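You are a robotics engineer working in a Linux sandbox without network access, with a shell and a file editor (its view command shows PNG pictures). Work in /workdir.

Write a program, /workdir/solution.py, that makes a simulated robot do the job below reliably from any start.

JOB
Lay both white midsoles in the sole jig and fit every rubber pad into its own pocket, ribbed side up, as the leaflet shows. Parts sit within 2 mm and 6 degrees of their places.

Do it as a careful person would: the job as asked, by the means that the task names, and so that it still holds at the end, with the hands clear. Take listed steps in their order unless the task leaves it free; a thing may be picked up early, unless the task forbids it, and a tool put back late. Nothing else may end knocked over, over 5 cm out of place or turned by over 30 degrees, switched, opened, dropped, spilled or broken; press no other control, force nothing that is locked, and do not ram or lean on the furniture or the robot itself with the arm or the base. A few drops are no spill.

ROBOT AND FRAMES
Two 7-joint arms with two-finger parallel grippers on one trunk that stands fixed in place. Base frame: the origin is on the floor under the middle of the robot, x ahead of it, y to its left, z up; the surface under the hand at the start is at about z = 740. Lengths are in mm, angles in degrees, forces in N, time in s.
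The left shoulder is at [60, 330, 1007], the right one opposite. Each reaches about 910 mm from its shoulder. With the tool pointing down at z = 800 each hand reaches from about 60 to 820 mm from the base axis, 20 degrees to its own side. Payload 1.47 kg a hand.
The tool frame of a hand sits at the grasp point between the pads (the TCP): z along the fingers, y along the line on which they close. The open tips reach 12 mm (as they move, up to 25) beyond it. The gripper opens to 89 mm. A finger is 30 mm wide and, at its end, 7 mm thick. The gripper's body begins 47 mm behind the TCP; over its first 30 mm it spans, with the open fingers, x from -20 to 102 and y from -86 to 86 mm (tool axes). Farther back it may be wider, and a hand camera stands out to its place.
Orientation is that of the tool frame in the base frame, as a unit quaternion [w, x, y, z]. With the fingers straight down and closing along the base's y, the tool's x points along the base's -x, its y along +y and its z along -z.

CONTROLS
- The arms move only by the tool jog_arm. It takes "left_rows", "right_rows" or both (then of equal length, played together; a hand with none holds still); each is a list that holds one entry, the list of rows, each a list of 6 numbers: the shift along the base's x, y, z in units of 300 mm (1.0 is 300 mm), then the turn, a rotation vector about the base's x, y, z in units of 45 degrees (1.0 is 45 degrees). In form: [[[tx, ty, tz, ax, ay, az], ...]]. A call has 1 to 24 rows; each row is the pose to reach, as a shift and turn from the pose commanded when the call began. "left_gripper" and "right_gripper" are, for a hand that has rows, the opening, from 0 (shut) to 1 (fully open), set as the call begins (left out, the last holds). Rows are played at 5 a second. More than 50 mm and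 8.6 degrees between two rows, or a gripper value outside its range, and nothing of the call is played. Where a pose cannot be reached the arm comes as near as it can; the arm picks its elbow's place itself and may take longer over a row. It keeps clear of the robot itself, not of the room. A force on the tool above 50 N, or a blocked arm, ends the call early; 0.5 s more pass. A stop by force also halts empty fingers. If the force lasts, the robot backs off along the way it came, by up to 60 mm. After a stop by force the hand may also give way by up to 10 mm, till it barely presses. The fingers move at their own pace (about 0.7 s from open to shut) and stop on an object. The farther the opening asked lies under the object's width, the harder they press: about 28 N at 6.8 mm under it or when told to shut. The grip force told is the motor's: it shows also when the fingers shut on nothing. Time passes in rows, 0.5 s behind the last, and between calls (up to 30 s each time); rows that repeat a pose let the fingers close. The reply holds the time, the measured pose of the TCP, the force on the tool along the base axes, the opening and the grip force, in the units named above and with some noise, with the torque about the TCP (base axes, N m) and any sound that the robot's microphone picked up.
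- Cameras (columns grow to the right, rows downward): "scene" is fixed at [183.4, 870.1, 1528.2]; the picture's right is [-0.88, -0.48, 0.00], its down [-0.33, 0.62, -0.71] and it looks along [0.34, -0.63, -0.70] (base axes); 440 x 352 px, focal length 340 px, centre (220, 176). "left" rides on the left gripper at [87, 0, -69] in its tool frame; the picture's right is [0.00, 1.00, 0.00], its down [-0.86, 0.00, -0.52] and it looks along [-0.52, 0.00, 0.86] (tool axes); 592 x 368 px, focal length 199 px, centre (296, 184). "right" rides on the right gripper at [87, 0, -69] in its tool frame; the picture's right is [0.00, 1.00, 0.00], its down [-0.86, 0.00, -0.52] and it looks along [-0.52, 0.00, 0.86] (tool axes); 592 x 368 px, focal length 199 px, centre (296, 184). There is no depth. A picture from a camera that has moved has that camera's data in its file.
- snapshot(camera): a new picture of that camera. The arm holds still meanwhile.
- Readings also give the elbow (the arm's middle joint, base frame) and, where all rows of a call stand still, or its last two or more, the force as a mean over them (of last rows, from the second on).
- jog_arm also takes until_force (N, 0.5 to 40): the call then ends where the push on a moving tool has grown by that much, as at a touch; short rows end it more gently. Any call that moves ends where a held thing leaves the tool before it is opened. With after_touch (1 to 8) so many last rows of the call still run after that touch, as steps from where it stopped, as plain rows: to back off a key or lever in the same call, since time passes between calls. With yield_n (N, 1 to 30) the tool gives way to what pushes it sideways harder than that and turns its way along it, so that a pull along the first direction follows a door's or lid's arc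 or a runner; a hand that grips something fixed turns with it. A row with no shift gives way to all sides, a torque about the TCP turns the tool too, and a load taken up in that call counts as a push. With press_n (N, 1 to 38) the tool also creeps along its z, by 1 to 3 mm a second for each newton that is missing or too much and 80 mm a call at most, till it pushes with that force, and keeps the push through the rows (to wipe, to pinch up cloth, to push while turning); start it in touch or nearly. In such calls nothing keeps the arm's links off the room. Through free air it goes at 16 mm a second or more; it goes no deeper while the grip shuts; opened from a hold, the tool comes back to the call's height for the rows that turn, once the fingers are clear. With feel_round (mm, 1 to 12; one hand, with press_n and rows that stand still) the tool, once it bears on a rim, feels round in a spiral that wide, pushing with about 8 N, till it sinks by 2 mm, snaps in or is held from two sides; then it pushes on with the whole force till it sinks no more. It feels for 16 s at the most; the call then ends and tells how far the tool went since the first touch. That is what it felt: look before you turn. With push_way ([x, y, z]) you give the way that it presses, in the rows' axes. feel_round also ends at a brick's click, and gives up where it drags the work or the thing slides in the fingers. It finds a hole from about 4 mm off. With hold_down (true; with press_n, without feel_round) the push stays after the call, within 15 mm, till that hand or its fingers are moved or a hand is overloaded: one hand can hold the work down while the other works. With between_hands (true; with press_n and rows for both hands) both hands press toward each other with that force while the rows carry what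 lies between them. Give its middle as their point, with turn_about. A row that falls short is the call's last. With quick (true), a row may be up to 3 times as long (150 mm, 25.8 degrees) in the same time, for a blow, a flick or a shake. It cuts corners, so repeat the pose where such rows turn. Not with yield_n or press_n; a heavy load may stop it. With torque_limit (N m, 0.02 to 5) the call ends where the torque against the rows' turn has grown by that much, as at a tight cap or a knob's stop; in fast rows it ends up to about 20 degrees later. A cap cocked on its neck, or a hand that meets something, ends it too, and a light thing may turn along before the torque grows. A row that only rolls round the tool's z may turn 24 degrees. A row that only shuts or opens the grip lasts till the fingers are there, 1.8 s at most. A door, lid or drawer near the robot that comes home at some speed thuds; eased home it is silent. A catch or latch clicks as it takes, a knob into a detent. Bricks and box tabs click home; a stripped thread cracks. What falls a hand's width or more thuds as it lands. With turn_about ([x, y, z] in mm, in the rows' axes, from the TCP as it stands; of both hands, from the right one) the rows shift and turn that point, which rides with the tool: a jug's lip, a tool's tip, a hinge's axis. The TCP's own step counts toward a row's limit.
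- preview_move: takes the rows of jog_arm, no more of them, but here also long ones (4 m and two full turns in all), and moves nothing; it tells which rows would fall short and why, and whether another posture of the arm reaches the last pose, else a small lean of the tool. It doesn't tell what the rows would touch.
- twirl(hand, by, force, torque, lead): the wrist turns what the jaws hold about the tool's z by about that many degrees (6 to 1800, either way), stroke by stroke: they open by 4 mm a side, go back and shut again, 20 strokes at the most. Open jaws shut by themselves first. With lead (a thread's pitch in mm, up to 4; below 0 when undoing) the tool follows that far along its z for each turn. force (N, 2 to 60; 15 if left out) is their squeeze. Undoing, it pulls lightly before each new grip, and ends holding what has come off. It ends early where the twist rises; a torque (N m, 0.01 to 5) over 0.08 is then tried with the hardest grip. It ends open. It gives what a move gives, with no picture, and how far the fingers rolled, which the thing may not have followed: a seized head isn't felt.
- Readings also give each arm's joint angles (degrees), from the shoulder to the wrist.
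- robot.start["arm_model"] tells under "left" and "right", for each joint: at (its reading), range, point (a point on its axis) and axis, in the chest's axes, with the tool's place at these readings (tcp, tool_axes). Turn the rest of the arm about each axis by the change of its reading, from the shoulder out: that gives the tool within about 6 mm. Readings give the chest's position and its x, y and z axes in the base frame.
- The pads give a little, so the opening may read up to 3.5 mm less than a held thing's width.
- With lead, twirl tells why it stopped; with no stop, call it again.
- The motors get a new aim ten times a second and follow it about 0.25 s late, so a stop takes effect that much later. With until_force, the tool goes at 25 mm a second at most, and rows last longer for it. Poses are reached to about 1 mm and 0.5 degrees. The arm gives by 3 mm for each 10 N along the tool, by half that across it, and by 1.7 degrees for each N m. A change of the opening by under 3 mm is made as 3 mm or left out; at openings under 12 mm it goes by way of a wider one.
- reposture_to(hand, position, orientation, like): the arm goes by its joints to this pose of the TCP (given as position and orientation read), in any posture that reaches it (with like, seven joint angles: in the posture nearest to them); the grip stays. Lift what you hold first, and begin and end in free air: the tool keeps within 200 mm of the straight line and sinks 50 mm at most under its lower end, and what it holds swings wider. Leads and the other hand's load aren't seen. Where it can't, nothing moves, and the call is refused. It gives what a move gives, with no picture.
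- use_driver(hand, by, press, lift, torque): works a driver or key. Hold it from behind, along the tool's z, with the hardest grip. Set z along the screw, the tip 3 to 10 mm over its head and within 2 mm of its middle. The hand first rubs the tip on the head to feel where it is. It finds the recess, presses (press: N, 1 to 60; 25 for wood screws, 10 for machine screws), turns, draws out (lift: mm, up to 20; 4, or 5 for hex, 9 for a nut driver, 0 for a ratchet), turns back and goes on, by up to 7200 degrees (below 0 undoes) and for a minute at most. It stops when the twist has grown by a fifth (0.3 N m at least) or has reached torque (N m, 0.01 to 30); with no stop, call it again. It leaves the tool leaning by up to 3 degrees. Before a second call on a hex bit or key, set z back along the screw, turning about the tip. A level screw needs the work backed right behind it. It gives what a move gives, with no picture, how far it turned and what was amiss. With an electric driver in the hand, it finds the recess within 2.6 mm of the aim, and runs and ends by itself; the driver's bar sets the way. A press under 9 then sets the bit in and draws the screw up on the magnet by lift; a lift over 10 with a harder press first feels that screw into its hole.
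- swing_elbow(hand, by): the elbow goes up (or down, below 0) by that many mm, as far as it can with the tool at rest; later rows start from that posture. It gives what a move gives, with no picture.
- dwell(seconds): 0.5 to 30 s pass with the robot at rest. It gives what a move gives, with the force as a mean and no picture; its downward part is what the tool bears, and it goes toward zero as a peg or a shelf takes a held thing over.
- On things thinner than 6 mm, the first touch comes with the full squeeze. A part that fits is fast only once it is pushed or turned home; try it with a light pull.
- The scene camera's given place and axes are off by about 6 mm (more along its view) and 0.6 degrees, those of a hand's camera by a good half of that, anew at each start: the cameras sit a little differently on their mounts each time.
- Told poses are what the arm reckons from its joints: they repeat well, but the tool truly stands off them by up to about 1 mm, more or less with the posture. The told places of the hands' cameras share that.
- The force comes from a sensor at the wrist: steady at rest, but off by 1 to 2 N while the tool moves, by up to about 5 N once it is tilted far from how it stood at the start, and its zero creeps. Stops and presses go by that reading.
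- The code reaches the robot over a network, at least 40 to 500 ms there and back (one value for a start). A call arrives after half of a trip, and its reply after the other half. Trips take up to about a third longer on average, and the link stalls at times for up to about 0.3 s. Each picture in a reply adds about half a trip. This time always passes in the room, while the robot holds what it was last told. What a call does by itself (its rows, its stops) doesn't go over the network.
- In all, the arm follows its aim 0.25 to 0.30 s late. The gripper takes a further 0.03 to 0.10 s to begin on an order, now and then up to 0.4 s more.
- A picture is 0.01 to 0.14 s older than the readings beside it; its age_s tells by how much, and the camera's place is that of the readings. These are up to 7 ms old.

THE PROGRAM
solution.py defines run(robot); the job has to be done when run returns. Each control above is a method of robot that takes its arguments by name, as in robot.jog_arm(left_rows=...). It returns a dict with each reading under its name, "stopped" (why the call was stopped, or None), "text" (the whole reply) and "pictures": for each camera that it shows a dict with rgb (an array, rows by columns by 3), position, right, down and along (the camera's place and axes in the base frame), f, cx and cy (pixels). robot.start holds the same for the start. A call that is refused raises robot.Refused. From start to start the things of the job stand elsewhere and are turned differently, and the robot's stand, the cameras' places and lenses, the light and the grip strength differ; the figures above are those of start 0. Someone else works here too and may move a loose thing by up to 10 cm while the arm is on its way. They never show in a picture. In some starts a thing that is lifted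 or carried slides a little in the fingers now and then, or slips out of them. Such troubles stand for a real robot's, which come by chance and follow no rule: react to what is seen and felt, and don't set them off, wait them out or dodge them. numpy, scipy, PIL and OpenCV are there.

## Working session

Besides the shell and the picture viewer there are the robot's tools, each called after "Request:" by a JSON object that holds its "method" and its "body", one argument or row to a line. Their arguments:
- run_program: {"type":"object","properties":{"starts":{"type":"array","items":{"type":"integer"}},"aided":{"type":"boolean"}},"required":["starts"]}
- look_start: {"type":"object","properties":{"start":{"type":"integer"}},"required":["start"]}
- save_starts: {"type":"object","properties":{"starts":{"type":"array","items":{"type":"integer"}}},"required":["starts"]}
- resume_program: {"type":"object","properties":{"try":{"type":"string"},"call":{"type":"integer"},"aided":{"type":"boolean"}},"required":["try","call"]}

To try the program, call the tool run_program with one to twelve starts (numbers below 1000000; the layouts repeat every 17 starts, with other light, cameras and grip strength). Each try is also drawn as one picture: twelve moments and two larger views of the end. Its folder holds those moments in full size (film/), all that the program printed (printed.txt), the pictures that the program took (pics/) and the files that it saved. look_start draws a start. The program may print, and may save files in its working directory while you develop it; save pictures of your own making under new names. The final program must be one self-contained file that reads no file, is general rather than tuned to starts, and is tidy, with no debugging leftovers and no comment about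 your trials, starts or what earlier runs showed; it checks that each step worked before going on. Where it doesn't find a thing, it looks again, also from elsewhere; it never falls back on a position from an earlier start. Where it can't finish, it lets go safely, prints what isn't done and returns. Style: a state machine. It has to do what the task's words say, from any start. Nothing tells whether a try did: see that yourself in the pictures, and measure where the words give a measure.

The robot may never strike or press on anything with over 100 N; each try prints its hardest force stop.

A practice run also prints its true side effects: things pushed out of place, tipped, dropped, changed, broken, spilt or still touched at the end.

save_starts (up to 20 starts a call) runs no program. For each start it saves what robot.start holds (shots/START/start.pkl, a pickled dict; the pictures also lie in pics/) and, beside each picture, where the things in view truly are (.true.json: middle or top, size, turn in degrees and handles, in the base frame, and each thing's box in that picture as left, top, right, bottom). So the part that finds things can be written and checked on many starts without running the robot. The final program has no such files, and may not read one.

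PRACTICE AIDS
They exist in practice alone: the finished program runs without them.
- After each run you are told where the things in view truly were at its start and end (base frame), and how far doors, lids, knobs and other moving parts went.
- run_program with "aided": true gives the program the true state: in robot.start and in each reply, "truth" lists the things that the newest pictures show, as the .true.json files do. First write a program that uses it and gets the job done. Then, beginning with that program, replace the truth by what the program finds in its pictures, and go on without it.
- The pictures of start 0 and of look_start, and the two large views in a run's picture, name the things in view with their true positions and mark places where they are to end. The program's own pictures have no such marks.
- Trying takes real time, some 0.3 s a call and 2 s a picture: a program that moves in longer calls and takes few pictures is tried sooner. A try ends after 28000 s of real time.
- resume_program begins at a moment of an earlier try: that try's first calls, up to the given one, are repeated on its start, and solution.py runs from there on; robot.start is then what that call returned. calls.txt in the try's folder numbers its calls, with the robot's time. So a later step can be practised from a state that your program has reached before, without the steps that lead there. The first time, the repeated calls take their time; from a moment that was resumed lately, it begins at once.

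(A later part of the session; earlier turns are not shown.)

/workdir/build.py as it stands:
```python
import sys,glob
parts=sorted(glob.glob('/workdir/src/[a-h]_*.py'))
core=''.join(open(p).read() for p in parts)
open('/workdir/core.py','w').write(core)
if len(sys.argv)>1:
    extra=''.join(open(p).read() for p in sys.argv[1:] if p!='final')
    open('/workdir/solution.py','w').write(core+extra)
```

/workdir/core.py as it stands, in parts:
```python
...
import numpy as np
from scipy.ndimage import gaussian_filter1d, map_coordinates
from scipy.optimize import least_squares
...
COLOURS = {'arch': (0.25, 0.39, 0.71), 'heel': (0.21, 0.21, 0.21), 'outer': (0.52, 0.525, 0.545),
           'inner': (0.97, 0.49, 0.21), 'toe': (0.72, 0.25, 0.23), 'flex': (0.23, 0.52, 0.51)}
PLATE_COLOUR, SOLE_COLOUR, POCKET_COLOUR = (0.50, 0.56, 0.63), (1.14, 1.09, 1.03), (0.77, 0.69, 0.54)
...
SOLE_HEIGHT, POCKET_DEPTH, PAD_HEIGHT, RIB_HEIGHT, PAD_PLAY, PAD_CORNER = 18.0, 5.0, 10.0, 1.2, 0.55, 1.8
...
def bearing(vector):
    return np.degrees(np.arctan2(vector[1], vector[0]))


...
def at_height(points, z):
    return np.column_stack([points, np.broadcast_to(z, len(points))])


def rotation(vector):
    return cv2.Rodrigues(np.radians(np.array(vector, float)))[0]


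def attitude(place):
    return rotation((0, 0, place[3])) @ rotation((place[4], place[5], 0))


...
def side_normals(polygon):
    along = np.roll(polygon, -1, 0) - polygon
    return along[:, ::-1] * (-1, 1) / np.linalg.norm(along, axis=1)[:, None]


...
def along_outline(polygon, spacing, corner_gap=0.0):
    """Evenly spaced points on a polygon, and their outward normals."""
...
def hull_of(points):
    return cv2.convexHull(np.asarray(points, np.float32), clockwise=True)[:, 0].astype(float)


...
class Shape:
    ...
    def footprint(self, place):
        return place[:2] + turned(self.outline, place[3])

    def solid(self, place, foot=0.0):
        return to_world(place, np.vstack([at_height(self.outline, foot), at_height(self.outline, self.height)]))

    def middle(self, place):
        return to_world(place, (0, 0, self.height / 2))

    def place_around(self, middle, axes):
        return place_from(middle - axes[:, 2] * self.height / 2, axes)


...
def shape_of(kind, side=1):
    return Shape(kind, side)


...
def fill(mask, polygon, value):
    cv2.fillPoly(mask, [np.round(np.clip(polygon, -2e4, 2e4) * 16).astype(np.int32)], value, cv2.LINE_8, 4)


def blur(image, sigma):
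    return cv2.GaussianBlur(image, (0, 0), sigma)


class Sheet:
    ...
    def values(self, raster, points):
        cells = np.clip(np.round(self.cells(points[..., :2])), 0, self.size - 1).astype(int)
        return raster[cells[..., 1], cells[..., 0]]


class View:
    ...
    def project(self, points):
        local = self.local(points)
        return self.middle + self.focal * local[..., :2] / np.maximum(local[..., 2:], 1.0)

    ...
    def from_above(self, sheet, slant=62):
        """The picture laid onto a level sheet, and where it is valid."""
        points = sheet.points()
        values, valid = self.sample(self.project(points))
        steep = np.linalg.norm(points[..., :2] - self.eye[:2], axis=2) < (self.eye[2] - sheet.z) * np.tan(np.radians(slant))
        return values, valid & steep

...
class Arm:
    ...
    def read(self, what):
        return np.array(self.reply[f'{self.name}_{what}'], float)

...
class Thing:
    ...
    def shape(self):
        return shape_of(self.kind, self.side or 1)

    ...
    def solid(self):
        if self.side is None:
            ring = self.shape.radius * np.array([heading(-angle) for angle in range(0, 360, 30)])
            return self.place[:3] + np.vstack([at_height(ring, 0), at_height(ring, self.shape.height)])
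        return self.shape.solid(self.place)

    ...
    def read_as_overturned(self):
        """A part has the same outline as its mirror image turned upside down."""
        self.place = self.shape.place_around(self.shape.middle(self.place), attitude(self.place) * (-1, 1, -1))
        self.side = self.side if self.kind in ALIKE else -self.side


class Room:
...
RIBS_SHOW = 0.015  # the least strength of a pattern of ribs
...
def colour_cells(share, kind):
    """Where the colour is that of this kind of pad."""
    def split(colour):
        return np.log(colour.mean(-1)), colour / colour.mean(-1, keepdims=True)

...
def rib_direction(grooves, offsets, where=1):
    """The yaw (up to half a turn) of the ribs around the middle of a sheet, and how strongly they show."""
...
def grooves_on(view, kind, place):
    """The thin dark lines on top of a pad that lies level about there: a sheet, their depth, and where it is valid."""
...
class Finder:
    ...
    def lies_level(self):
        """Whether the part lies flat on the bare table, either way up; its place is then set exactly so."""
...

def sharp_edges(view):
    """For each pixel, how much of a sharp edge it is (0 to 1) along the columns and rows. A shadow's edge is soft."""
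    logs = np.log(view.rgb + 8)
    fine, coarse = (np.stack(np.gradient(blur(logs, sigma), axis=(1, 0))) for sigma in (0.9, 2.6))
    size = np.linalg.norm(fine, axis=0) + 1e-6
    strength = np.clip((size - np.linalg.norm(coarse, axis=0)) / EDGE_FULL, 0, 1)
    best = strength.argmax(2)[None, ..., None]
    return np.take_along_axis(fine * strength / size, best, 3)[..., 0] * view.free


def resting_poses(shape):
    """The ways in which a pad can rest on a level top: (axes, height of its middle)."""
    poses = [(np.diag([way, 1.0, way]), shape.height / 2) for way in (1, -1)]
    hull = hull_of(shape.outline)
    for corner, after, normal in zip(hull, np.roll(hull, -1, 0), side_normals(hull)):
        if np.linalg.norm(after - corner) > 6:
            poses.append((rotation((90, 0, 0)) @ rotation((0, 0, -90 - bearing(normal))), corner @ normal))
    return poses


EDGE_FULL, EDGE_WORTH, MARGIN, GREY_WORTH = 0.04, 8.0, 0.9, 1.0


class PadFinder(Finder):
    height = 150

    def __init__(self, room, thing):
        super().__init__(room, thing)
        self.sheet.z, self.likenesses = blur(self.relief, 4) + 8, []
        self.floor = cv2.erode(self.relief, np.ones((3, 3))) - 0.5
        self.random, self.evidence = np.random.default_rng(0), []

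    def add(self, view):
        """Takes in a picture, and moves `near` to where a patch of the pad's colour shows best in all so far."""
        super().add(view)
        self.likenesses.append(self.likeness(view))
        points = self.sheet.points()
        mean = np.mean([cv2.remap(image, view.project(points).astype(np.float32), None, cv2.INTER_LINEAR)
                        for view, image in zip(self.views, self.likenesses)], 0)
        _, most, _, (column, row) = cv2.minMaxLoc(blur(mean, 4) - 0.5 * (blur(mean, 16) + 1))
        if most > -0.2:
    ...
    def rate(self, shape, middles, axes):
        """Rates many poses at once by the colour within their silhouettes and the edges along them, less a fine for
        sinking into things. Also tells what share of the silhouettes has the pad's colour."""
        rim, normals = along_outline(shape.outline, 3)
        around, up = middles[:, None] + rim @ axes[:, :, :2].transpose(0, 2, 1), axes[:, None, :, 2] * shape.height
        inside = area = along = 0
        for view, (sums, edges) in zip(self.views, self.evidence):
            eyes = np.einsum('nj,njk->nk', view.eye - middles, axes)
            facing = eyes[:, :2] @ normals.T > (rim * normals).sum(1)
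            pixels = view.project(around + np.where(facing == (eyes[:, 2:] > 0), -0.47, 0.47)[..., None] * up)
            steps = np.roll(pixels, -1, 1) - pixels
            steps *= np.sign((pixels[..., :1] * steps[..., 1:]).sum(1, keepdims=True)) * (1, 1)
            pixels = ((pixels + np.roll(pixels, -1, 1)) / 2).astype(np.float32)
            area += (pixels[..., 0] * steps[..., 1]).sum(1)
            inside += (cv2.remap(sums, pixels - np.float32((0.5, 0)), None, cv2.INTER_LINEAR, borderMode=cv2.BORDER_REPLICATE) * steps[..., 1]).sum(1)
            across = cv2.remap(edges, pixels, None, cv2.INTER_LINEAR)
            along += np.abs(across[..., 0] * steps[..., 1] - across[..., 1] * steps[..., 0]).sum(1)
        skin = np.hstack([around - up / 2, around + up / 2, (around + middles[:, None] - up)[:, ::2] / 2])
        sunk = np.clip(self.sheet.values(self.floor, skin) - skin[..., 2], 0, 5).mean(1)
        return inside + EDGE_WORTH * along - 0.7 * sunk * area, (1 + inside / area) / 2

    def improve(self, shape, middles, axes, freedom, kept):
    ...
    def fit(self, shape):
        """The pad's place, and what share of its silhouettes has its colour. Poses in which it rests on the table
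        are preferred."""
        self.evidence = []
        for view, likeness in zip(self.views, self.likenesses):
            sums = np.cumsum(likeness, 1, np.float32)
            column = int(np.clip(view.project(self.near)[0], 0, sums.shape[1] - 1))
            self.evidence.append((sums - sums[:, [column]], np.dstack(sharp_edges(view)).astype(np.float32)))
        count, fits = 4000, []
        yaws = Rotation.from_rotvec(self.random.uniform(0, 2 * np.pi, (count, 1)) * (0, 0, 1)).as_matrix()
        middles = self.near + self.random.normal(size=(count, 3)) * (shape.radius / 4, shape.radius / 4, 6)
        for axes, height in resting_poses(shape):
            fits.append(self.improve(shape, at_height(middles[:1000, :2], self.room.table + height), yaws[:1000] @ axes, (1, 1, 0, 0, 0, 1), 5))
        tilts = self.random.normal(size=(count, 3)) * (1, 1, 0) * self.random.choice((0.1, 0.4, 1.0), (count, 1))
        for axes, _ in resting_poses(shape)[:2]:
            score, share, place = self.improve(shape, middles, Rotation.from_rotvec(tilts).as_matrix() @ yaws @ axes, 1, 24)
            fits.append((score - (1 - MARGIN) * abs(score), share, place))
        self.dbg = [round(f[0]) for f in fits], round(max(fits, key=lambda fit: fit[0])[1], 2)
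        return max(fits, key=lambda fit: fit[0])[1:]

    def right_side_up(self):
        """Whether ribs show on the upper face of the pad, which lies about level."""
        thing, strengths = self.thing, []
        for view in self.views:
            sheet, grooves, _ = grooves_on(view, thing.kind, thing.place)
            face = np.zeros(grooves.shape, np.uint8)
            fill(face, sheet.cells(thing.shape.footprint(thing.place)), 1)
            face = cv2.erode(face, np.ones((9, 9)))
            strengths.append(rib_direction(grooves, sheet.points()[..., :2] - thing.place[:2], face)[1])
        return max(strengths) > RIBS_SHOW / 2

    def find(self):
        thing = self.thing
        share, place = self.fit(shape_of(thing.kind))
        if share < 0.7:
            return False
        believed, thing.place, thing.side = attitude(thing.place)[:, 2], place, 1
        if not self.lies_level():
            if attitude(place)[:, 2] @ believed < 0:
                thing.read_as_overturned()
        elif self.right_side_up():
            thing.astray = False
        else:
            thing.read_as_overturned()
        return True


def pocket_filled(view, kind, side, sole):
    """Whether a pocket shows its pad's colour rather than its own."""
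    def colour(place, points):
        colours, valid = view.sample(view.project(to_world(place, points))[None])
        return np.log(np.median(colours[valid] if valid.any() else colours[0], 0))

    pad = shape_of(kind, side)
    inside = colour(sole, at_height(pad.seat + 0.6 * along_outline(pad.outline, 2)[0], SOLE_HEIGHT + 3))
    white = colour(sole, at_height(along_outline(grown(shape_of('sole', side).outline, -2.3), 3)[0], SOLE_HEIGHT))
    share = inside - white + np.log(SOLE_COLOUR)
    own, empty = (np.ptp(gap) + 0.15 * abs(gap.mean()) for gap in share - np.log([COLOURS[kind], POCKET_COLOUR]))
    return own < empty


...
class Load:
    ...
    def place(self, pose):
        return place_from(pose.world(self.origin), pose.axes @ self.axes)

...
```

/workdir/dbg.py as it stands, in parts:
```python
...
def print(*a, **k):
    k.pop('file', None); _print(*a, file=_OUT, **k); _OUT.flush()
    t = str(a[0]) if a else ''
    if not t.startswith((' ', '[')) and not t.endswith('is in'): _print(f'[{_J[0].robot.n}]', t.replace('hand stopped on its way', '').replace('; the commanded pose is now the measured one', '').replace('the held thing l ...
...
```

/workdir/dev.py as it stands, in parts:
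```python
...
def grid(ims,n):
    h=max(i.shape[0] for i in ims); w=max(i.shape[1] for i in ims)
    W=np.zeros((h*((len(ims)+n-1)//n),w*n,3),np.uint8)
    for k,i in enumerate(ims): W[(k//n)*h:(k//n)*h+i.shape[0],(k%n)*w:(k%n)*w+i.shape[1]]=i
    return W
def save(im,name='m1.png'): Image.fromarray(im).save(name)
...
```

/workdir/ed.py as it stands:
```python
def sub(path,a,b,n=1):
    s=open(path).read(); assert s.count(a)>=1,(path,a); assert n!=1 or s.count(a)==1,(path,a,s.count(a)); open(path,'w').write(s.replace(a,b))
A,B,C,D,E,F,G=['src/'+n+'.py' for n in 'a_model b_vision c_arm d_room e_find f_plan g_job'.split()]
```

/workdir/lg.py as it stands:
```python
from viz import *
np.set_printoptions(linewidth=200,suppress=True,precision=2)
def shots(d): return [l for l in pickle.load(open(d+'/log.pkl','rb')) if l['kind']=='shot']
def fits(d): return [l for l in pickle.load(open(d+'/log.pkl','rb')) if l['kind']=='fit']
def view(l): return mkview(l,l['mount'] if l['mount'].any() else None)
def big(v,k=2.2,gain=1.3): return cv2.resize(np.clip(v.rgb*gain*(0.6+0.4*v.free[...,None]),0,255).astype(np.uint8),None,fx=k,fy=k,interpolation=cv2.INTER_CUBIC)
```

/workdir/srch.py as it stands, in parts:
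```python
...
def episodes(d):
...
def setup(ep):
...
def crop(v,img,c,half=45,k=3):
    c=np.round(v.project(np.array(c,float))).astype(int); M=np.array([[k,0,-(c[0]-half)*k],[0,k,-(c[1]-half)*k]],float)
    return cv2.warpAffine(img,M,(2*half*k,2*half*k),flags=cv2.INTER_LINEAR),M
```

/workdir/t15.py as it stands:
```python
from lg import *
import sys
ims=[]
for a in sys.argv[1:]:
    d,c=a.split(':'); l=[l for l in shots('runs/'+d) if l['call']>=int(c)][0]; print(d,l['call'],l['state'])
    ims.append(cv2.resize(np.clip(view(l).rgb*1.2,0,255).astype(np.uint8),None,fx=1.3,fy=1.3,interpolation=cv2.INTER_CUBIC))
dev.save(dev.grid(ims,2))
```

```bash
cd /workdir && python - <<'E'
from ed import *
sub(E,"inside = area = along = 0","inside = area = along = length = 0")
sub(E,"""            across = cv2.remap(edges""","""            length += np.linalg.norm(steps, axis=2).sum(1)
            across = cv2.remap(edges""")
sub(E,"(1 + inside / area) / 2\n","np.column_stack([(1 + inside / area) / 2, along / length])\n")
sub(E,"round(max(fits, key=lambda fit: fit[0])[1], 2)","np.round(max(fits, key=lambda fit: fit[0])[1], 2)")
sub(E,"self.dbg = [round(f[0]) for f in fits], ","self.dbg = ")
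sub(E,"if share < 0.7:","if share[0] < 0.5:")
sub(E,"        return max(strengths) > RIBS_SHOW / 2","        self.dbg = self.dbg, np.round(strengths, 3)\n        return max(strengths) > RIBS_SHOW / 2")
E
python build.py; OMP_NUM_THREADS=1 python t42.py all v > o0.txt; grep -c . o0.txt; sed 's/array//g' o0.txt | awk '{$2="";$3=""; print}' | sort -k2 | cut -c1-110
```

```text
135
BAD   flex real True [-0. 2. -1.] 18 0 [0.97 0.86]
BAD   inner real True [0. 1. 1.] 12 0 [1. 0.87]
134   mean err [0.85 0.68] time 2.8906772617083876
031_start29   none False 0 0 [0.21 0.18]
031_start29   none False 0 0 [0.39 0.22]
BAD   outer none True 39 0 [0.59 0.54]
BAD   outer none True 4 0 [0.94 0.61]
BAD   outer none True 72 0 [0.77 0. ]
BAD   outer none True 78 0 [0.56 0.36]
BAD   outer none True 80 0 [0.53 0.34]
BAD   outer none True 90 0 [0.65 0.21]
BAD   outer none True 90 90 [0.65 0.2 ]
BAD   outer none True 90 90 [0.66 0.18]
BAD   outer real True [ 0. -0. 0.] 0 180 [0.99 0.8 ]
016_start3   real True [ 0. -0. -0.] 0 0 (([0.97, 0.91]), ([0.03, 0.09, 0.06]))
016_start3   real True [ 0. -0. -0.] 9 12 [1. 0.89]
016_start4   real True [ 0. -0. 0.] 0 0 (([0.98, 0.9 ]), ([0.02, 0. , 0. ]))
016_start4   real True [ 0. -0. 0.] 0 0 (([0.99, 0.84]), ([0.07, 0.02, 0.01]))
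016_start4   real True [ 0. -0. 0.] 180 180 (([0.98, 0.94]), ([0., 0., 0.]))
016_start4   real True [ 0. -0. 0.] 90 90 [0.9 0.93]
031_start29   real True [ 0. -0. 0.] 90 90 [0.99 0.86]
021_start16   real True [ 0. -1. -0.] 0 0 (([0.92, 0.93]), ([0.01, 0.04, 0.02]))
016_start3   real True [ 0. -1. -0.] 0 0 (([0.97, 0.84]), ([0.02, 0. , 0.03]))
016_start3   real True [ 0. -1. -0.] 0 0 (([0.97, 0.89]), ([0.06, 0.04, 0.03]))
016_start3   real True [ 0. -1. -0.] 180 180 (([0.98, 0.93]), ([0., 0., 0.]))
016_start4   real True [ 0. -1. -0.] 2 0 [0.97 0.85]
021_start11   real True [ 0. -1. -0.] 89 90 [0.84 0.92]
016_start4   real True [ 0. -1. 0.] 0 0 (([0.97, 0.88]), ([0.04, 0.02, 0.04]))
016_start4   real True [ 0. -1. 0.] 0 0 (([0.97, 0.91]), ([0.01, 0.02, 0.03]))
016_start4   real True [ 0. -1. 0.] 180 180 (([0.97, 0.92]), ([0., 0., 0.]))
016_start3   real True [ 0. 0. -0.] 0 0 (([0.96, 0.9 ]), ([0.05, 0.04, 0.03]))
016_start4   real True [ 0. 0. -0.] 0 0 [0.92 0.9 ]
031_start29   real True [ 0. 0. -1.] 90 90 [0.99 0.74]
021_start11   real True [ 0. 1. -0.] 90 90 [0.88 0.93]
021_start11   real True [ 0. 1. -0.] 90 90 [0.89 0.95]
021_start16   real True [ 0. 1. -1.] 37 38 [1. 0.79]
016_start4   real True [ 1. -0. -0.] 1 0 [1. 0.91]
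031_start29   real True [ 1. -0. 0.] 0 0 (([0.68, 0.67]), ([0.01, 0.1 , 0.09]))
024_start11   real True [ 1. -0. 0.] 0 0 (([0.96, 0.92]), ([0.03, 0. , 0.09]))
016_start4   real True [ 1. -0. 0.] 0 0 (([0.97, 0.86]), ([0.04, 0.01, 0.02]))
016_start4   real True [ 1. -0. 0.] 0 0 (([0.98, 0.91]), ([0.02, 0.06, 0.09]))
016_start4   real True [ 1. -0. 0.] 8 5 [0.95 0.87]
016_start4   real True [ 1. -0. 1.] 4 0 [0.95 0.91]
016_start4   real True [ 1. -0. 1.] 4 0 [0.96 0.89]
016_start4   real True [ 1. -0. 1.] 5 0 [0.96 0.86]
016_start3   real True [ 1. -1. -0.] 0 0 (([0.95, 0.81]), ([0. , 0.06, 0.01]))
016_start3   real True [ 1. -1. -0.] 0 0 (([0.96, 0.87]), ([0.01, 0.05, 0.02]))
031_start33   real True [ 1. -1. 0.] 0 0 (([0.96, 0.87]), ([0.03, 0.03, 0.05]))
021_start0   real True [ 1. -1. 0.] 0 0 (([0.98, 0.86]), ([0.1 , 0.12, 0.12]))
016_start4   real True [ 1. -1. 0.] 180 180 (([0.98, 0.93]), ([0., 0., 0.]))
016_start4   real True [ 1. -2. 0.] 0 0 (([0.96, 0.87]), ([0.05, 0.1 , 0.03]))
021_start11   real True [ 1. 1. -0.] 90 90 [0.77 0.92]
016_start3   real True [-0. -0. -0.] 0 0 (([0.98, 0.96]), ([0.06, 0.02, 0.05]))
021_start11   real True [-0. -0. -0.] 90 90 [0.84 0.93]
016_start4   real True [-0. -0. -1.] 18 18 [1. 0.93]
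024_start11   real True [-0. -0. -1.] 90 90 [0.84 0.91]
021_start11   real True [-0. -0. 0.] 0 0 (([0.9 , 0.88]), ([0.01, 0.01, 0.02]))
031_start32   real True [-0. -0. 0.] 0 0 (([0.98, 0.77]), ([0.03, 0.02, 0.04]))
025_start13   real True [-0. -0. 0.] 0 0 (([0.98, 0.87]), ([0. , 0.08, 0.11]))
021_start0   real True [-0. -0. 0.] 0 0 (([0.98, 0.94]), ([0. , 0.15, 0.21]))
016_start4   real True [-0. -0. 0.] 180 180 (([0.96, 0.96]), ([0., 0., 0.]))
016_start4   real True [-0. -0. 0.] 180 180 (([0.99, 0.97]), ([0., 0., 0.]))
031_start29   real True [-0. -0. 0.] 90 90 [0.97 0.75]
016_start3   real True [-0. -1. -0.] 0 0 (([0.96, 0.82]), ([0.01, 0.03, 0.02]))
016_start3   real True [-0. -1. -0.] 0 0 (([0.98, 0.95]), ([0.01, 0.05, 0.05]))
021_start11   real True [-0. -1. -0.] 90 90 [0.97 0.95]
016_start3   real True [-0. -1. -1.] 2 0 [0.99 0.92]
016_start4   real True [-0. -1. 0.] 0 0 (([0.98, 0.95]), ([0.05, 0.02, 0.09]))
031_start29   real True [-0. -1. 0.] 180 180 (([0.95, 0.9 ]), ([0., 0., 0.]))
016_start4   real True [-0. -1. 0.] 180 180 (([0.99, 0.93]), ([0., 0., 0.]))
021_start16   real True [-0. 0. -0.] 0 0 (([0.99, 0.83]), ([0.03, 0.06, 0.09]))
016_start4   real True [-0. 0. -0.] 0 0 [0.92 0.9 ]
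021_start11   real True [-0. 0. -0.] 89 90 [0.83 0.93]
021_start11   real True [-0. 0. -0.] 90 90 [0.89 0.96]
021_start11   real True [-0. 0. -0.] 90 90 [0.98 0.91]
021_start11   real True [-0. 0. -0.] 92 90 [0.87 0.95]
031_start32   real True [-0. 0. -1.] 3 0 [0.97 0.84]
021_start11   real True [-0. 0. -1.] 90 90 [0.84 0.94]
016_start4   real True [-0. 0. 0.] 0 0 (([0.94, 0.92]), ([0.02, 0.08, 0.03]))
024_start11   real True [-0. 0. 0.] 0 0 (([0.95, 0.85]), ([0.04, 0.01, 0.01]))
016_start4   real True [-0. 0. 0.] 0 0 (([0.95, 0.92]), ([0.05, 0.01, 0.01]))
016_start4   real True [-0. 0. 0.] 0 0 (([0.97, 0.85]), ([0.01, 0.01, 0.04]))
016_start4   real True [-0. 0. 0.] 0 0 (([0.97, 0.88]), ([0.01, 0.04, 0.04]))
031_start29   real True [-0. 0. 0.] 180 180 (([0.92, 0.9 ]), ([0., 0., 0.]))
016_start4   real True [-0. 0. 0.] 180 180 (([0.93, 0.92]), ([0., 0., 0.]))
016_start4   real True [-0. 0. 0.] 90 90 [0.93 0.95]
016_start3   real True [-0. 1. -0.] 4 0 [0.99 0.92]
021_start11   real True [-0. 1. -0.] 90 90 [0.8 0.95]
021_start11   real True [-0. 1. -0.] 90 90 [0.85 0.94]
016_start4   real True [-0. 1. 0.] 0 0 (([0.94, 0.93]), ([0.02, 0.05, 0.03]))
016_start4   real True [-0. 1. 0.] 90 90 [0.81 0.94]
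021_start11   real True [-1. -0. -0.] 90 90 [0.84 0.92]
021_start11   real True [-1. -0. -0.] 90 90 [0.87 0.93]
021_start0   real True [-1. -0. 0.] 0 0 (([0.95, 0.81]), ([0. , 0.06, 0.03]))
021_start11   real True [-1. -1. -0.] 89 90 [0.84 0.92]
021_start11   real True [-1. -1. -0.] 90 90 [0.85 0.94]
031_start32   real True [-1. -1. 0.] 0 0 (([0.95, 0.84]), ([0.03, 0.02, 0.04]))
021_start11   real True [-1. 0. -0.] 90 90 [0.84 0.94]
024_start11   real True [-1. 0. 0.] 0 0 (([0.94, 0.84]), ([0.03, 0.03, 0.04]))
024_start11   real True [-1. 1. 0.] 180 180 (([0.95, 0.98]), ([0., 0., 0.]))
016_start4   real True [-1. 1. 0.] 90 90 [0.94 0.91]
016_start4   real True [0. 0. 0.] 0 0 (([0.95, 0.92]), ([0.03, 0.04, 0.03]))
016_start4   real True [0. 0. 0.] 0 0 (([0.95, 0.93]), ([0.05, 0. , 0.02]))
016_start4   real True [0. 0. 0.] 0 0 (([0.95, 0.95]), ([0. , 0.03, 0.03]))
016_start4   real True [0. 0. 0.] 0 0 (([0.96, 0.9 ]), ([0.05, 0.09, 0.02]))
024_start11   real True [0. 0. 0.] 1 0 [0.98 0.81]
021_start11   real True [0. 0. 0.] 180 180 (([0.95, 0.92]), ([0., 0., 0.]))
031_start33   real True [0. 0. 0.] 39 38 [0.97 0.84]
031_start29   real True [0. 0. 0.] 90 90 [0.96 0.81]
016_start4   real True [0. 1. 0.] 0 0 (([0.93, 0.91]), ([0.02, 0.08, 0.03]))
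016_start4   real True [0. 1. 0.] 0 0 (([0.95, 0.93]), ([0.05, 0.01, 0.03]))
016_start4   real True [0. 1. 0.] 0 0 (([0.97, 0.93]), ([0.01, 0.03, 0. ]))
021_start13   real True [0. 1. 0.] 17 13 [0.99 0.92]
016_start4   real True [0. 1. 0.] 180 180 (([0.98, 0.99]), ([0., 0., 0.]))
016_start4   real True [0. 1. 0.] 90 90 [0.67 0.95]
031_start29   real True [0. 1. 0.] 90 90 [1. 0.94]
016_start4   real True [1. 0. 0.] 0 0 (([0.95, 0.93]), ([0.02, 0.1 , 0.04]))
016_start4   real True [1. 0. 0.] 0 0 (([0.95, 0.95]), ([0.02, 0.09, 0.04]))
031_start33   real True [1. 0. 0.] 0 0 (([0.96, 0.87]), ([0.07, 0.11, 0.06]))
016_start4   real True [1. 0. 0.] 0 0 (([0.97, 0.94]), ([0.03, 0.01, 0.02]))
016_start4   real True [1. 0. 0.] 90 90 [0.82 0.92]
016_start4   real True [1. 0. 0.] 90 90 [0.91 0.92]
016_start4   real True [1. 0. 1.] 5 0 [0.96 0.91]
016_start4   real True [1. 1. 0.] 0 0 (([0.94, 0.97]), ([0.02, 0.04, 0.02]))
016_start4   real True [1. 1. 0.] 0 0 (([0.95, 0.91]), ([0.02, 0.03, 0.04]))
016_start4   real True [1. 1. 0.] 0 0 (([0.95, 0.95]), ([0.02, 0.09, 0.03]))
016_start4   real True [1. 1. 0.] 0 0 (([0.96, 0.9 ]), ([0. , 0.02, 0.04]))
016_start4   real True [1. 1. 0.] 0 0 (([0.96, 0.9 ]), ([0.06, 0. , 0.02]))
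021_start13   real True [1. 1. 0.] 0 0 (([0.97, 0.95]), ([0. , 0.04, 0.01]))
016_start4   real True [1. 1. 0.] 0 0 (([0.97, 0.95]), ([0.04, 0. , 0.01]))
031_start33   real True [1. 1. 0.] 0 0 (([0.98, 0.94]), ([0.02, 0.05, 0.09]))
016_start4   real True [1. 1. 0.] 0 0 (([0.98, 0.95]), ([0.06, 0.05, 0.01]))
016_start4   real True [1. 1. 0.] 46 48 [0.99 0.93]
016_start4   real True [1. 1. 0.] 90 90 [0.9 0.89]
016_start4   real True [2. 1. 1.] 5 0 [0.97 0.91]
```

```bash
cd /workdir && cat > t40.py <<'E'
from srch import *
import sys
ims=[]
for a in sys.argv[1:]:
    d,i=a.split(':'); ep=episodes('runs/'+d)[int(i)]; f,tr=setup(ep); print(a,ep[0]['call'],tr['name'],tr['centre'],tr['tilt'],'near',f.near)
    S=shape_of(f.thing.kind); sh,p=f.fit(S); print(p,sh)
    for v,lk,(_,e) in zip(f.views,f.likenesses,f.evidence):
        for img in (np.clip(v.rgb*1.3,0,255).astype(np.uint8),np.dstack([(lk+1)*70,(lk+1)*70,np.linalg.norm(e,axis=2)*255]).astype(np.uint8)):
            im,M=crop(v,img,S.middle(p),60,2)
            px=v.project(S.solid(p))@M[:,:2].T+M[:,2]
            im=np.ascontiguousarray(im); cv2.polylines(im,[np.round(hull_of(px)).astype(np.int32)],True,(255,0,0),1); ims.append(im)
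dev.save(dev.grid(ims,6))
E
python t40.py 031_start29:7 031_start29:14 031_start29:11 031_start29:13 031_start29:8 | cut -c1-200
```

```text
031_start29:7 368 outer ball pad [864.0, -382.0, 745.0] 0 near [ 872.38 -383.88  748.11]
[ 865.19 -382.07  750.11    0.     24.67  178.3 ] [0.68 0.67]
031_start29:14 595 outer ball pad [622.0, -63.0, 770.0] 0 near [526.43  61.95 783.08]
[526.19  66.05 775.65  77.75   2.89   2.75] [0.94 0.61]
031_start29:11 503 outer ball pad [622.0, -63.0, 770.0] 0 near [533.89 -53.58 782.66]
[513.79 -15.02 812.47 126.86 -71.83   1.01] [0.77 0.  ]
031_start29:13 565 outer ball pad [622.0, -63.0, 770.0] 0 near [528.35 -48.84 782.99]
[ 553.78 -115.25  753.13 -143.91  -87.43  -21.34] [0.21 0.18]
031_start29:8 412 outer ball pad [442.0, 199.0, 754.0] 90 near [443.84 196.26 748.11]
[445.75 203.24 754.02 -57.11  87.33  21.77] [1.   0.94]
```

View /workdir/m1.png

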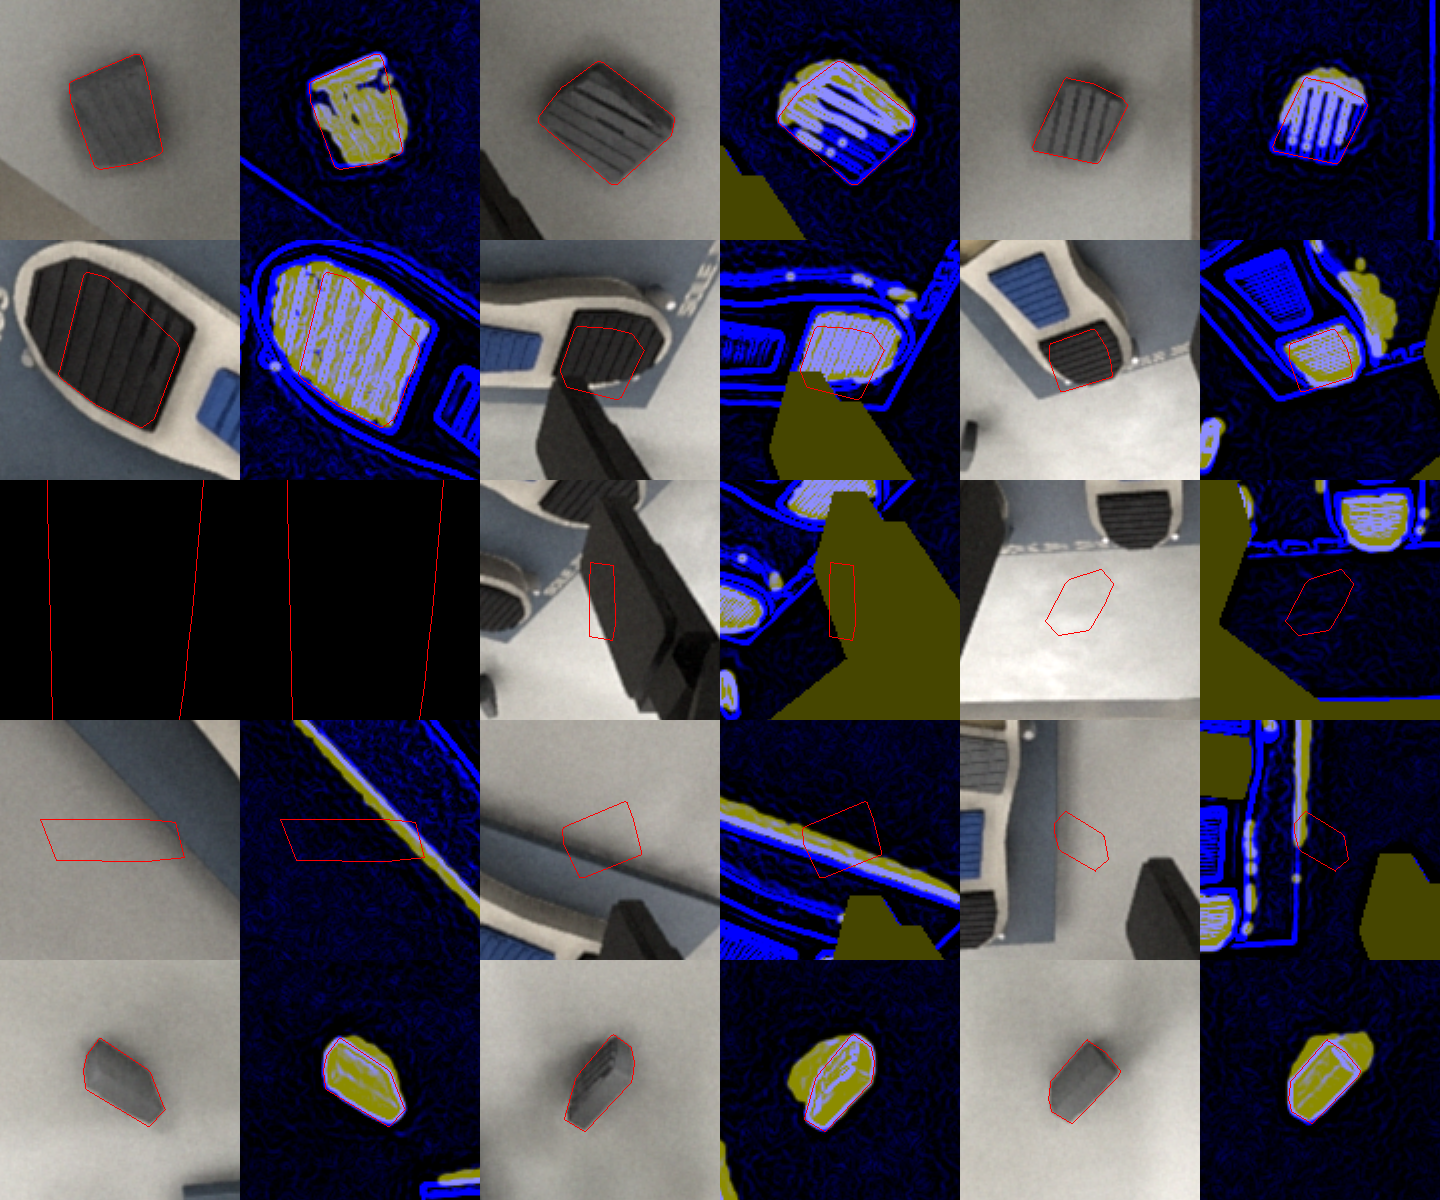

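```bash
cd /workdir && python - <<'E'
from ed import *
s=open(E).read()
a=s.index("def sharp_edges(view):"); b=s.index("def pocket_filled(")
new='''def sharp_edges(view):
    """For each pixel, how much of a sharp edge it is (0 to 1), as a vector across it. A shadow's edge is soft."""
    logs = np.log(view.rgb + 8)
    fine, coarse = (np.stack(np.gradient(blur(logs, sigma), axis=(1, 0)), 3) for sigma in (0.9, 2.6))
    size = np.linalg.norm(fine, axis=3, keepdims=True) + 1e-6
    strength = np.clip((size - np.linalg.norm(coarse, axis=3, keepdims=True)) / 0.04, 0, 1)
    clearest = strength.argmax(2)[:, :, None]
    return np.take_along_axis(fine * strength / size, clearest, 2)[:, :, 0] * view.free[..., None]


def resting_poses(shape):
    """The ways in which a pad can rest on a level top, on a face or on edge: (axes, height of its middle)."""
    poses = [(np.diag([way, 1.0, way]), shape.height / 2) for way in (1, -1)]
    hull = hull_of(shape.outline)
    for corner, after, normal in zip(hull, np.roll(hull, -1, 0), side_normals(hull)):
        if np.linalg.norm(after - corner) > 6:
            poses.append((rotation((90, 0, 0)) @ rotation((0, 0, -90 - bearing(normal))), corner @ normal))
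    return poses


class PadFinder(Finder):
    height = 150

    def __init__(self, room, thing):
        super().__init__(room, thing)
        self.shape, self.random = shape_of(thing.kind), np.random.default_rng(0)
        self.sheet.z = blur(self.relief, 4) + 8
        self.floor = cv2.erode(self.relief, np.ones((3, 3))) - 0.5
        self.patches, self.row_sums, self.edges = [], [], []

    def add(self, view):
        """Takes in a picture, and moves `near` to where a patch of the pad's colour shows best in all so far."""
        super().add(view)
        likeness, points = self.likeness(view), self.sheet.points()
        self.patches.append(cv2.remap(likeness, view.project(points).astype(np.float32), None, cv2.INTER_LINEAR))
        mean = np.mean(self.patches, 0)
        _, most, _, (column, row) = cv2.minMaxLoc(blur(mean, 4) - 0.5 * (blur(mean, 16) + 1))
        if most > -0.2:
            self.near = points[row, column]
        sums = np.cumsum(likeness, 1)
        self.row_sums.append(sums - sums[:, [int(np.clip(view.project(self.near)[0], 0, sums.shape[1] - 1))]])
        self.edges.append(sharp_edges(view))

    def likeness(self, view):
        """For each pixel: 1 where it has the pad's colour, -1 where not, 0 where that cannot be told."""
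        kind, (colours, valid) = self.thing.kind, view.from_above(self.sheet, 75)
        share = blur(view.rgb + 1, 0.8) / np.percentile(colours[valid & (self.relief < self.room.table + 1)], 65, axis=0)
        cells, shaded = colour_cells(share, kind), np.zeros(view.free.shape, bool)
        if kind == 'outer':
            off = [np.ptp(np.log(share / colour), axis=2) for colour in (COLOURS[kind], PLATE_COLOUR, SOLE_COLOUR)]
            grey = (np.argmin(off, 0) == 0) & (off[0] < 0.25)
            cells, shaded = grey & (np.abs(share.mean(2) - 0.5) < 0.17), grey & (share.mean(2) < 0.5)
        cells = cv2.morphologyEx(cells.astype(np.float32), cv2.MORPH_OPEN, np.ones((3, 3)))
        return np.clip(6 * (blur(cells, 1.2) - 0.2), shaded - np.float32(1), 1) * view.free

    def rate(self, middles, axes):
        """Rates many poses at once by the colour within their silhouettes and the edges along them, less a fine for
        sinking into things. Also tells how well the worse of colour and edges bears each pose out (0 to 1)."""
        rim, normals = along_outline(self.shape.outline, 3)
        around, up = middles[:, None] + rim @ axes[:, :, :2].transpose(0, 2, 1), axes[:, None, :, 2] * PAD_HEIGHT
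        area = inside = length = along = 0
        for view, sums, edges in zip(self.views, self.row_sums, self.edges):
            eyes = np.einsum('nj,njk->nk', view.eye - middles, axes)
            facing = eyes[:, :2] @ normals.T > (rim * normals).sum(1)
            corners = view.project(around + np.where(facing == (eyes[:, 2:] > 0), -0.47, 0.47)[..., None] * up)
            steps = np.roll(corners, -1, 1) - corners
            pixels = (corners + steps / 2).astype(np.float32)
            right, down = np.moveaxis(steps, 2, 0) * np.sign((pixels[..., 0] * steps[..., 1]).sum(1, keepdims=True))
            across = cv2.remap(edges, pixels, None, cv2.INTER_LINEAR)
            area += (pixels[..., 0] * down).sum(1)
            inside += (cv2.remap(sums, pixels - np.float32((0.5, 0)), None, cv2.INTER_LINEAR) * down).sum(1)
            length += np.hypot(right, down).sum(1)
            along += np.abs(across[..., 0] * down - across[..., 1] * right).sum(1)
        skin = np.hstack([around - up / 2, around + up / 2, (around + middles[:, None] - up)[:, ::2] / 2])
        sunk = np.clip(self.sheet.values(self.floor, skin) - skin[..., 2], 0, 5).mean(1)
        return inside + 8 * along - 0.7 * sunk * area, np.minimum((1 + inside / area) / 2, along / length)

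    def improve(self, middles, axes, freedom, kept, worth=1.0):
        """Takes the best of many poses and improves them by ever smaller random steps: (score, quality, place)."""
        brood, best = 30, np.argsort(-self.rate(middles, axes)[0])[:kept]
        for step in np.geomspace(3, 0.3, 30):
            noise = self.random.normal(size=(kept * brood, 6)) * step * freedom
            noise[::brood] = 0
            middles = np.repeat(middles[best], brood, 0) + noise[:, :3]
            axes = Rotation.from_rotvec(4 * noise[:, 3:], degrees=True).as_matrix() @ np.repeat(axes[best], brood, 0)
            score, quality = self.rate(middles, axes)
            best = score.reshape(kept, brood).argmax(1) + brood * np.arange(kept)
        top = score.argmax()
        return worth * score[top], quality[top], self.shape.place_around(middles[top], axes[top])

    def fit(self):
        """How well the pad is found, and its place. Poses in which it rests on the table are preferred."""
        count, rests, spread = 4000, resting_poses(self.shape), self.shape.radius / 4
        middles = self.near + self.random.normal(size=(count, 3)) * (spread, spread, 6)
        yaws = Rotation.from_rotvec(self.random.uniform(0, 2 * np.pi, (count, 1)) * (0, 0, 1)).as_matrix()
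        tilts = self.random.normal(size=(count, 3)) * (1, 1, 0) * self.random.choice((0.1, 0.4, 1.0), (count, 1))
        fits = [self.improve(at_height(middles[::4, :2], self.room.table + height), yaws[::4] @ axes, (1, 1, 0, 0, 0, 1), 5)
                for axes, height in rests]
        fits += [self.improve(middles, Rotation.from_rotvec(tilts).as_matrix() @ yaws @ axes, 1, 24, worth=0.9)
                 for axes, _ in rests[:2]]
        return max(fits, key=lambda fit: fit[0])[1:]

    def right_side_up(self):
        """Whether ribs show on the upper face of the pad, which lies about level."""
        thing, strengths = self.thing, []
        for view in self.views:
            sheet, grooves, _ = grooves_on(view, thing.kind, thing.place)
            face = np.zeros(grooves.shape, np.uint8)
            fill(face, sheet.cells(thing.shape.footprint(thing.place)), 1)
            face = cv2.erode(face, np.ones((9, 9)))
            strengths.append(rib_direction(grooves, sheet.points()[..., :2] - thing.place[:2], face)[1])
        return max(strengths) > RIBS_SHOW / 2

    def find(self):
        thing, (quality, place) = self.thing, self.fit()
        self.dbg = round(quality, 2)
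        if quality < 0.58:
            return False
        believed, thing.place, thing.side = attitude(thing.place)[:, 2], place, self.shape.side
        if not self.lies_level():
            if attitude(place)[:, 2] @ believed < 0:
                thing.read_as_overturned()
        elif self.right_side_up():
            thing.astray = False
        else:
            thing.read_as_overturned()
        return True


'''
open(E,'w').write(s[:a]+new+s[b:])
sub(A,"from scipy.ndimage import gaussian_filter1d, map_coordinates","from scipy.ndimage import gaussian_filter1d")
E
grep -n map_coord src/*.py; python build.py; OMP_NUM_THREADS=1 python t42.py all v > o0.txt; grep "BAD\|none\|mean" o0.txt; grep real o0.txt | awk '{print $NF, $3}' | sort -n | head -8
```

```text
BAD 016_start3 10 inner real True [0. 0. 1.] 9 0 0.87
BAD 016_start4 44 flex real True [ 1. -0.  0.] 14 5 0.87
BAD 024_start11 5 flex real True [ 0.  1. -1.] 14 0 0.85
BAD 031_start29 0 outer real True [ 0. -0.  0.] 0 180 0.8
    031_start29 6 outer none False  0 0 0.07
    031_start29 9 outer none False  0 0 0.1
    031_start29 10 outer none False  0 0 0.17
    031_start29 11 outer none False  0 0 0.3
    031_start29 13 outer none False  0 0 0.3
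    031_start29 14 outer none False  0 0 0.17
    031_start29 15 outer none False  0 90 0.13
    031_start29 16 outer none False  0 90 0.32
    031_start29 17 outer none False  0 0 0.17
    031_start29 18 outer none False  0 0 0.37
134 bad 4 mean err [0.85 0.67] time 2.7077516637631316
0.66 outer
0.69 arch
0.75 outer
0.77 outer
0.77 toe
0.79 toe
0.8 0
0.8 outer
```

```bash
cd /workdir && python - <<'E'
from ed import *
sub(E,"""        self.dbg = round(quality, 2)
        if quality < 0.58:""","""        if quality < 0.52:""")
E
awk '/^\[11[0-9] /{f=1} f' runs/031_start32/full.txt | head -60 | cut -c1-230;  awk '/^\[37[0-9] /{f=1} f' runs/031_start32/full.txt | head -32 | cut -c1-230; grep -B8 -A10 "no toe" runs/031_start32/full.txt | cut -c1-430
```

```text
[112 t=240] choose 
[112 t=240] locate 
[114 t=243] gauge_bed 
     fit fit_beds q 1.0 n 173 mis 0.03 d [1.0, -0.1, -0.0, 0.1, 0.0, 0.0]
[116 t=246] approach sole -1 at [598.1, -136.2, 740.2, 277.2, 0.0, 0.0] left line 0 w 54.1 flip 0 pitch 0 depth 12.0 -> -1 [523.9, 16.9, 752.2, 270.5, 0.0, 0.0]
     fit approach q 0.93 n 549 mis 0.08 d [0.1, 0.2, -0.0, 0.1, 0.0, -0.0]
[118 t=249] grip 
     touch [581.5, -144.3, 759.4] f [-0.5, 0.4, 1.0] w 66.4 
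     truth midsole off [-0.1, 0.0, -0.2] tilt 0 z [740.0, 758.0]
     fit fit_held q 0.82 n 489 mis 0.2 d [0.1, -0.1, -0.0, -0.2, -0.0, -0.0]
[123 t=258] carry 
     STOP jog_arm stopped in row 7 (left hand): the held thing left the tool; the commanded pose is now the measured one
carry: the left hand stopped on its way (stopped in row 7 (left hand): the held thing left the tool; the commanded pose is now the measured one)
[125 t=261] recover 
[127 t=263] choose 
[127 t=263] search 
found sole False astray True at [525.0, 17.0, 749.0] tilt 0 in 9s; truth ([23.0, -70.0, 15.0], 26)
search: the sole that fell is not to be seen
[134 t=277] recover 
[135 t=285] choose 
[135 t=285] survey 
[152 t=314] calibrate 
[152 t=314] take_stock 
[152 t=314] choose table 740.19 jig [522.8, 71.0, 740.2, 270.6] leaflet [747.5, 109.0, 740.2, -94.5] [('sole', 0.5, [551.0, -52.0]), ('arch', 4.3, [505.0, -225.0]), ('arch', 1.7, [344.0, 342.0]), ('heel', 3.5, [648.0, 353.0]), ('h
[152 t=314] search 
found sole True astray True at [549.0, -53.0, 764.0] tilt 25 in 7s; truth ([-1.0, 0.0, -0.0], 26)
[159 t=350] rescue sole -1 at [549.6, -49.3, 756.2, 273.7, 2.9, 24.8] right line -178 w 75.0 flip 0 pitch 0 depth 22.0 -> None [540.0, -117.8, 755.8, 92.7, 2.9, 24.8]
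     touch [562.1, -55.2, 786.1] f [0.2, 0.8, 0.1] w 88.7 NONE
rescue: the right hand stopped on its way (short of its goal)
[165 t=376] recover 
[166 t=377] choose 
[166 t=377] search 
found sole True astray True at [553.0, -75.0, 756.0] tilt 7 in 8s; truth ([-1.0, 0.0, -0.0], 8)
[173 t=390] rescue sole -1 at [552.7, -74.3, 747.5, 256.4, -2.4, 6.8] right line -160 w 77.0 flip 0 pitch 0 depth 18.7 -> None [560.0, -117.8, 747.2, 101.9, -2.4, 6.8]
     touch [566.0, -89.1, 769.4] f [0.5, 0.9, -0.3] w 86.8 NONE
[177 t=411] carry 
[180 t=419] lay_down 
     touch [541.8, -110.8, 786.1] f [0.0, 0.5, -0.4] w 74.3 NONE
     touch [542.0, -110.7, 769.4] f [0.5, 0.7, -0.6] w 74.0 
[184 t=429] choose 
[184 t=429] search 
found sole True astray False at [558.0, -116.0, 749.0] tilt 0 in 8s; truth ([-1.0, 0.0, -0.0], 0)
[191 t=442] locate 
[193 t=451] gauge_bed 
      reposture_to [-19.4, -3.9, 1.0, 124.1, 0.0, 60.0, 92.4] 457.1
     fit fit_beds q 1.0 n 196 mis 0.03 d [-0.0, -0.2, -0.0, 0.0, 0.0, 0.0]
[197 t=461] approach sole -1 at [558.5, -116.8, 740.2, 103.0, 0.0, 0.0] left line 0 w 54.1 flip 0 pitch 0 depth 12.0 -> -1 [525.0, 16.8, 752.2, 270.6, 0.0, 0.0]
     fit approach q 0.89 n 549 mis 0.12 d [-2.0, 0.7, -0.0, -0.0, 0.0, -0.0]
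[200 t=467] grip 
     touch [572.0, -106.6, 759.1] f [-0.3, 0.5, 1.1] w 66.1 
     truth midsole off [0.5, 0.1, -0.2] tilt 0 z [740.0, 758.0]
     fit fit_held q 0.82 n 489 mis 0.17 d [0.2, 0.1, -0.0, 0.1, 0.0, -0.0]
[205 t=475] carry 
[208 t=484] aim 
     truth midsole off [0.4, 0.2, 0.3] tilt 0 z [786.0, 805.0]
     fit fit_held q 0.96 n 491 mis 0.04 d [0.1, -0.1, -0.5, 0.0, 0.3, 0.1]
     fit refit_sole q 0.95 n 502 mis 0.07 d [0.9, -1.2, -0.0, -0.1, -0.0, -0.0]
[209 t=484] insert want [508.2, 10.58, 780.89] tilt 0 w 54.4
     touch [508.5, 10.3, 779.9] f [0.1, 0.2, 0.6] w 54.4 
[211 t=489] check 
[370 t=768] approach outer 1 at [665.5, 455.6, 740.2, 64.1, -0.0, -0.0] left line 104 w 27.0 flip 180 pitch 0 depth 4.5 -> 1 [552.8, 144.1, 765.2, 270.4, 0.0, 0.0]
     fit approach q 0.84 n 139 mis 0.25 d [-0.3, 1.5, -0.0, 0.4, 0.0, -0.0]
[372 t=773] grip 
     touch [665.9, 458.4, 764.0] f [0.1, 0.0, 0.9] w 39.2 
     truth outer ball pad off [0.8, -1.1, -0.2] tilt 0 z [740.0, 750.0]
     fit fit_held q 0.98 n 63 mis 0.05 d [-0.2, -1.1, 0.0, -0.0, -0.0, -0.0]
[377 t=780] carry 
     STOP jog_arm stopped in row 20 (left hand): the held thing left the tool; the commanded pose is now the measured one
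carry: the left hand stopped on its way (stopped in row 20 (left hand): the held thing left the tool; the commanded pose is now the measured one)
[379 t=786] recover 
[381 t=788] choose 
[381 t=788] search 
found outer True astray False at [583.0, 214.0, 745.0] tilt 0 in 2s; truth ([-1.0, 1.0, -0.0], 0)
[388 t=802] locate 
[390 t=805] approach outer 1 at [581.6, 215.2, 740.2, -21.1, -0.0, -0.0] left line 104 w 27.0 flip 180 pitch 0 depth 4.5 -> 1 [552.8, 144.1, 765.2, 270.4, 0.0, 0.0]
     fit approach q 0.8 n 139 mis 0.3 d [0.7, 0.1, -0.0, 0.2, 0.0, -0.0]
[392 t=811] grip 
     touch [582.4, 215.1, 775.0] f [-0.4, 0.3, 0.5] w 38.9 
grip: the fingers have no room beside the outer
[394 t=814] recover 
[395 t=815] choose 
[395 t=815] locate 
[397 t=817] approach outer 1 at [582.3, 214.7, 740.2, -20.9, 0.0, -0.0] left line 0 w 30.8 flip 0 pitch 0 depth 8.0 -> None [580.0, 242.2, 740.2, -18.0, 0.0, -0.0]
     fit approach q 0.49 n 139 mis 0.62 d [1.0, 0.6, 0.0, -1.2, 0.0, 0.0]
approach: the outer is no longer where it was
[399 t=823] recover 
[400 t=824] choose 
[400 t=824] locate 
[405 t=834] approach outer 1 at [581.5, 215.1, 740.2, -21.3, 0.0, 0.0] left line 12 w 33.4 flip 0 pitch 0 depth 8.0 -> None [580.0, 242.2, 740.2, -18.5, 0.0, 0.0]
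     fit approach q 0.69 n 139 mis 0.41 d [0.8, 0.5, 0.0, -0.3, 0.0, 0.0]
[408 t=844] grip 
     touch [585.0, 221.2, 763.2] f [-0.4, -0.3, 0.5] w 45.2 
     touch [615.2, 22.4, 796.3] f [1.0, 0.6, 1.3] w 22.9 
[490 t=983] check 
     truth toe pad off [251.4, 34.8, 24.8] tilt 0 z [765.0, 775.0]
     fit refit_sole q 0.9 n 172 mis 0.15 d [-0.1, 0.2, 0.0, 0.1, -0.0, -0.0]
     fit shows_seated q 1.0 n 167 mis 0.01 d [0.1, 0.3, -0.0, -0.0, 0.0, 0.0]
toe -1 is in
[494 t=987] choose 
[494 t=987] locate 
locate: no toe where one was expected
[497 t=994] recover 
[498 t=996] choose 
[498 t=996] survey 
      reposture_to [-9.8, -4.3, -8.7, 124.7, -0.4, 59.3, -139.8] 1019.3
[519 t=1036] calibrate 
[519 t=1036] take_stock 
[519 t=1036] choose table 740.19 jig [526.1, 70.6, 740.2, 270.8] leaflet [747.5, 107.5, 740.2, -94.5] [('toe', 0.7, [516.0, 359.0]), ('flex', 3.5, [543.0, 439.0]), ('flex', 2.5, [651.0, -315.0])]
[519 t=1036] locate 
      reposture_to [-7.1, -4.0, -11.1, 124.2, -1.1, 60.0, -139.3] 1050.2
[523 t=1052] approach toe 1 at [513.6, 356.4, 740.2, 39.4, -0.0, 0.0] left line 104 w 23.5 flip 180 pitch 0 depth 4.5 -> 1 [610.3, 125.9, 765.2, 270.8, 0.0, 0.0]
```

```bash
cd /workdir && python t15.py 031_start32:128 031_start32:131 031_start32:133 031_start32:155
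```

```text
031_start32 129 search
031_start32 131 search
031_start32 134 search
031_start32 157 search
```

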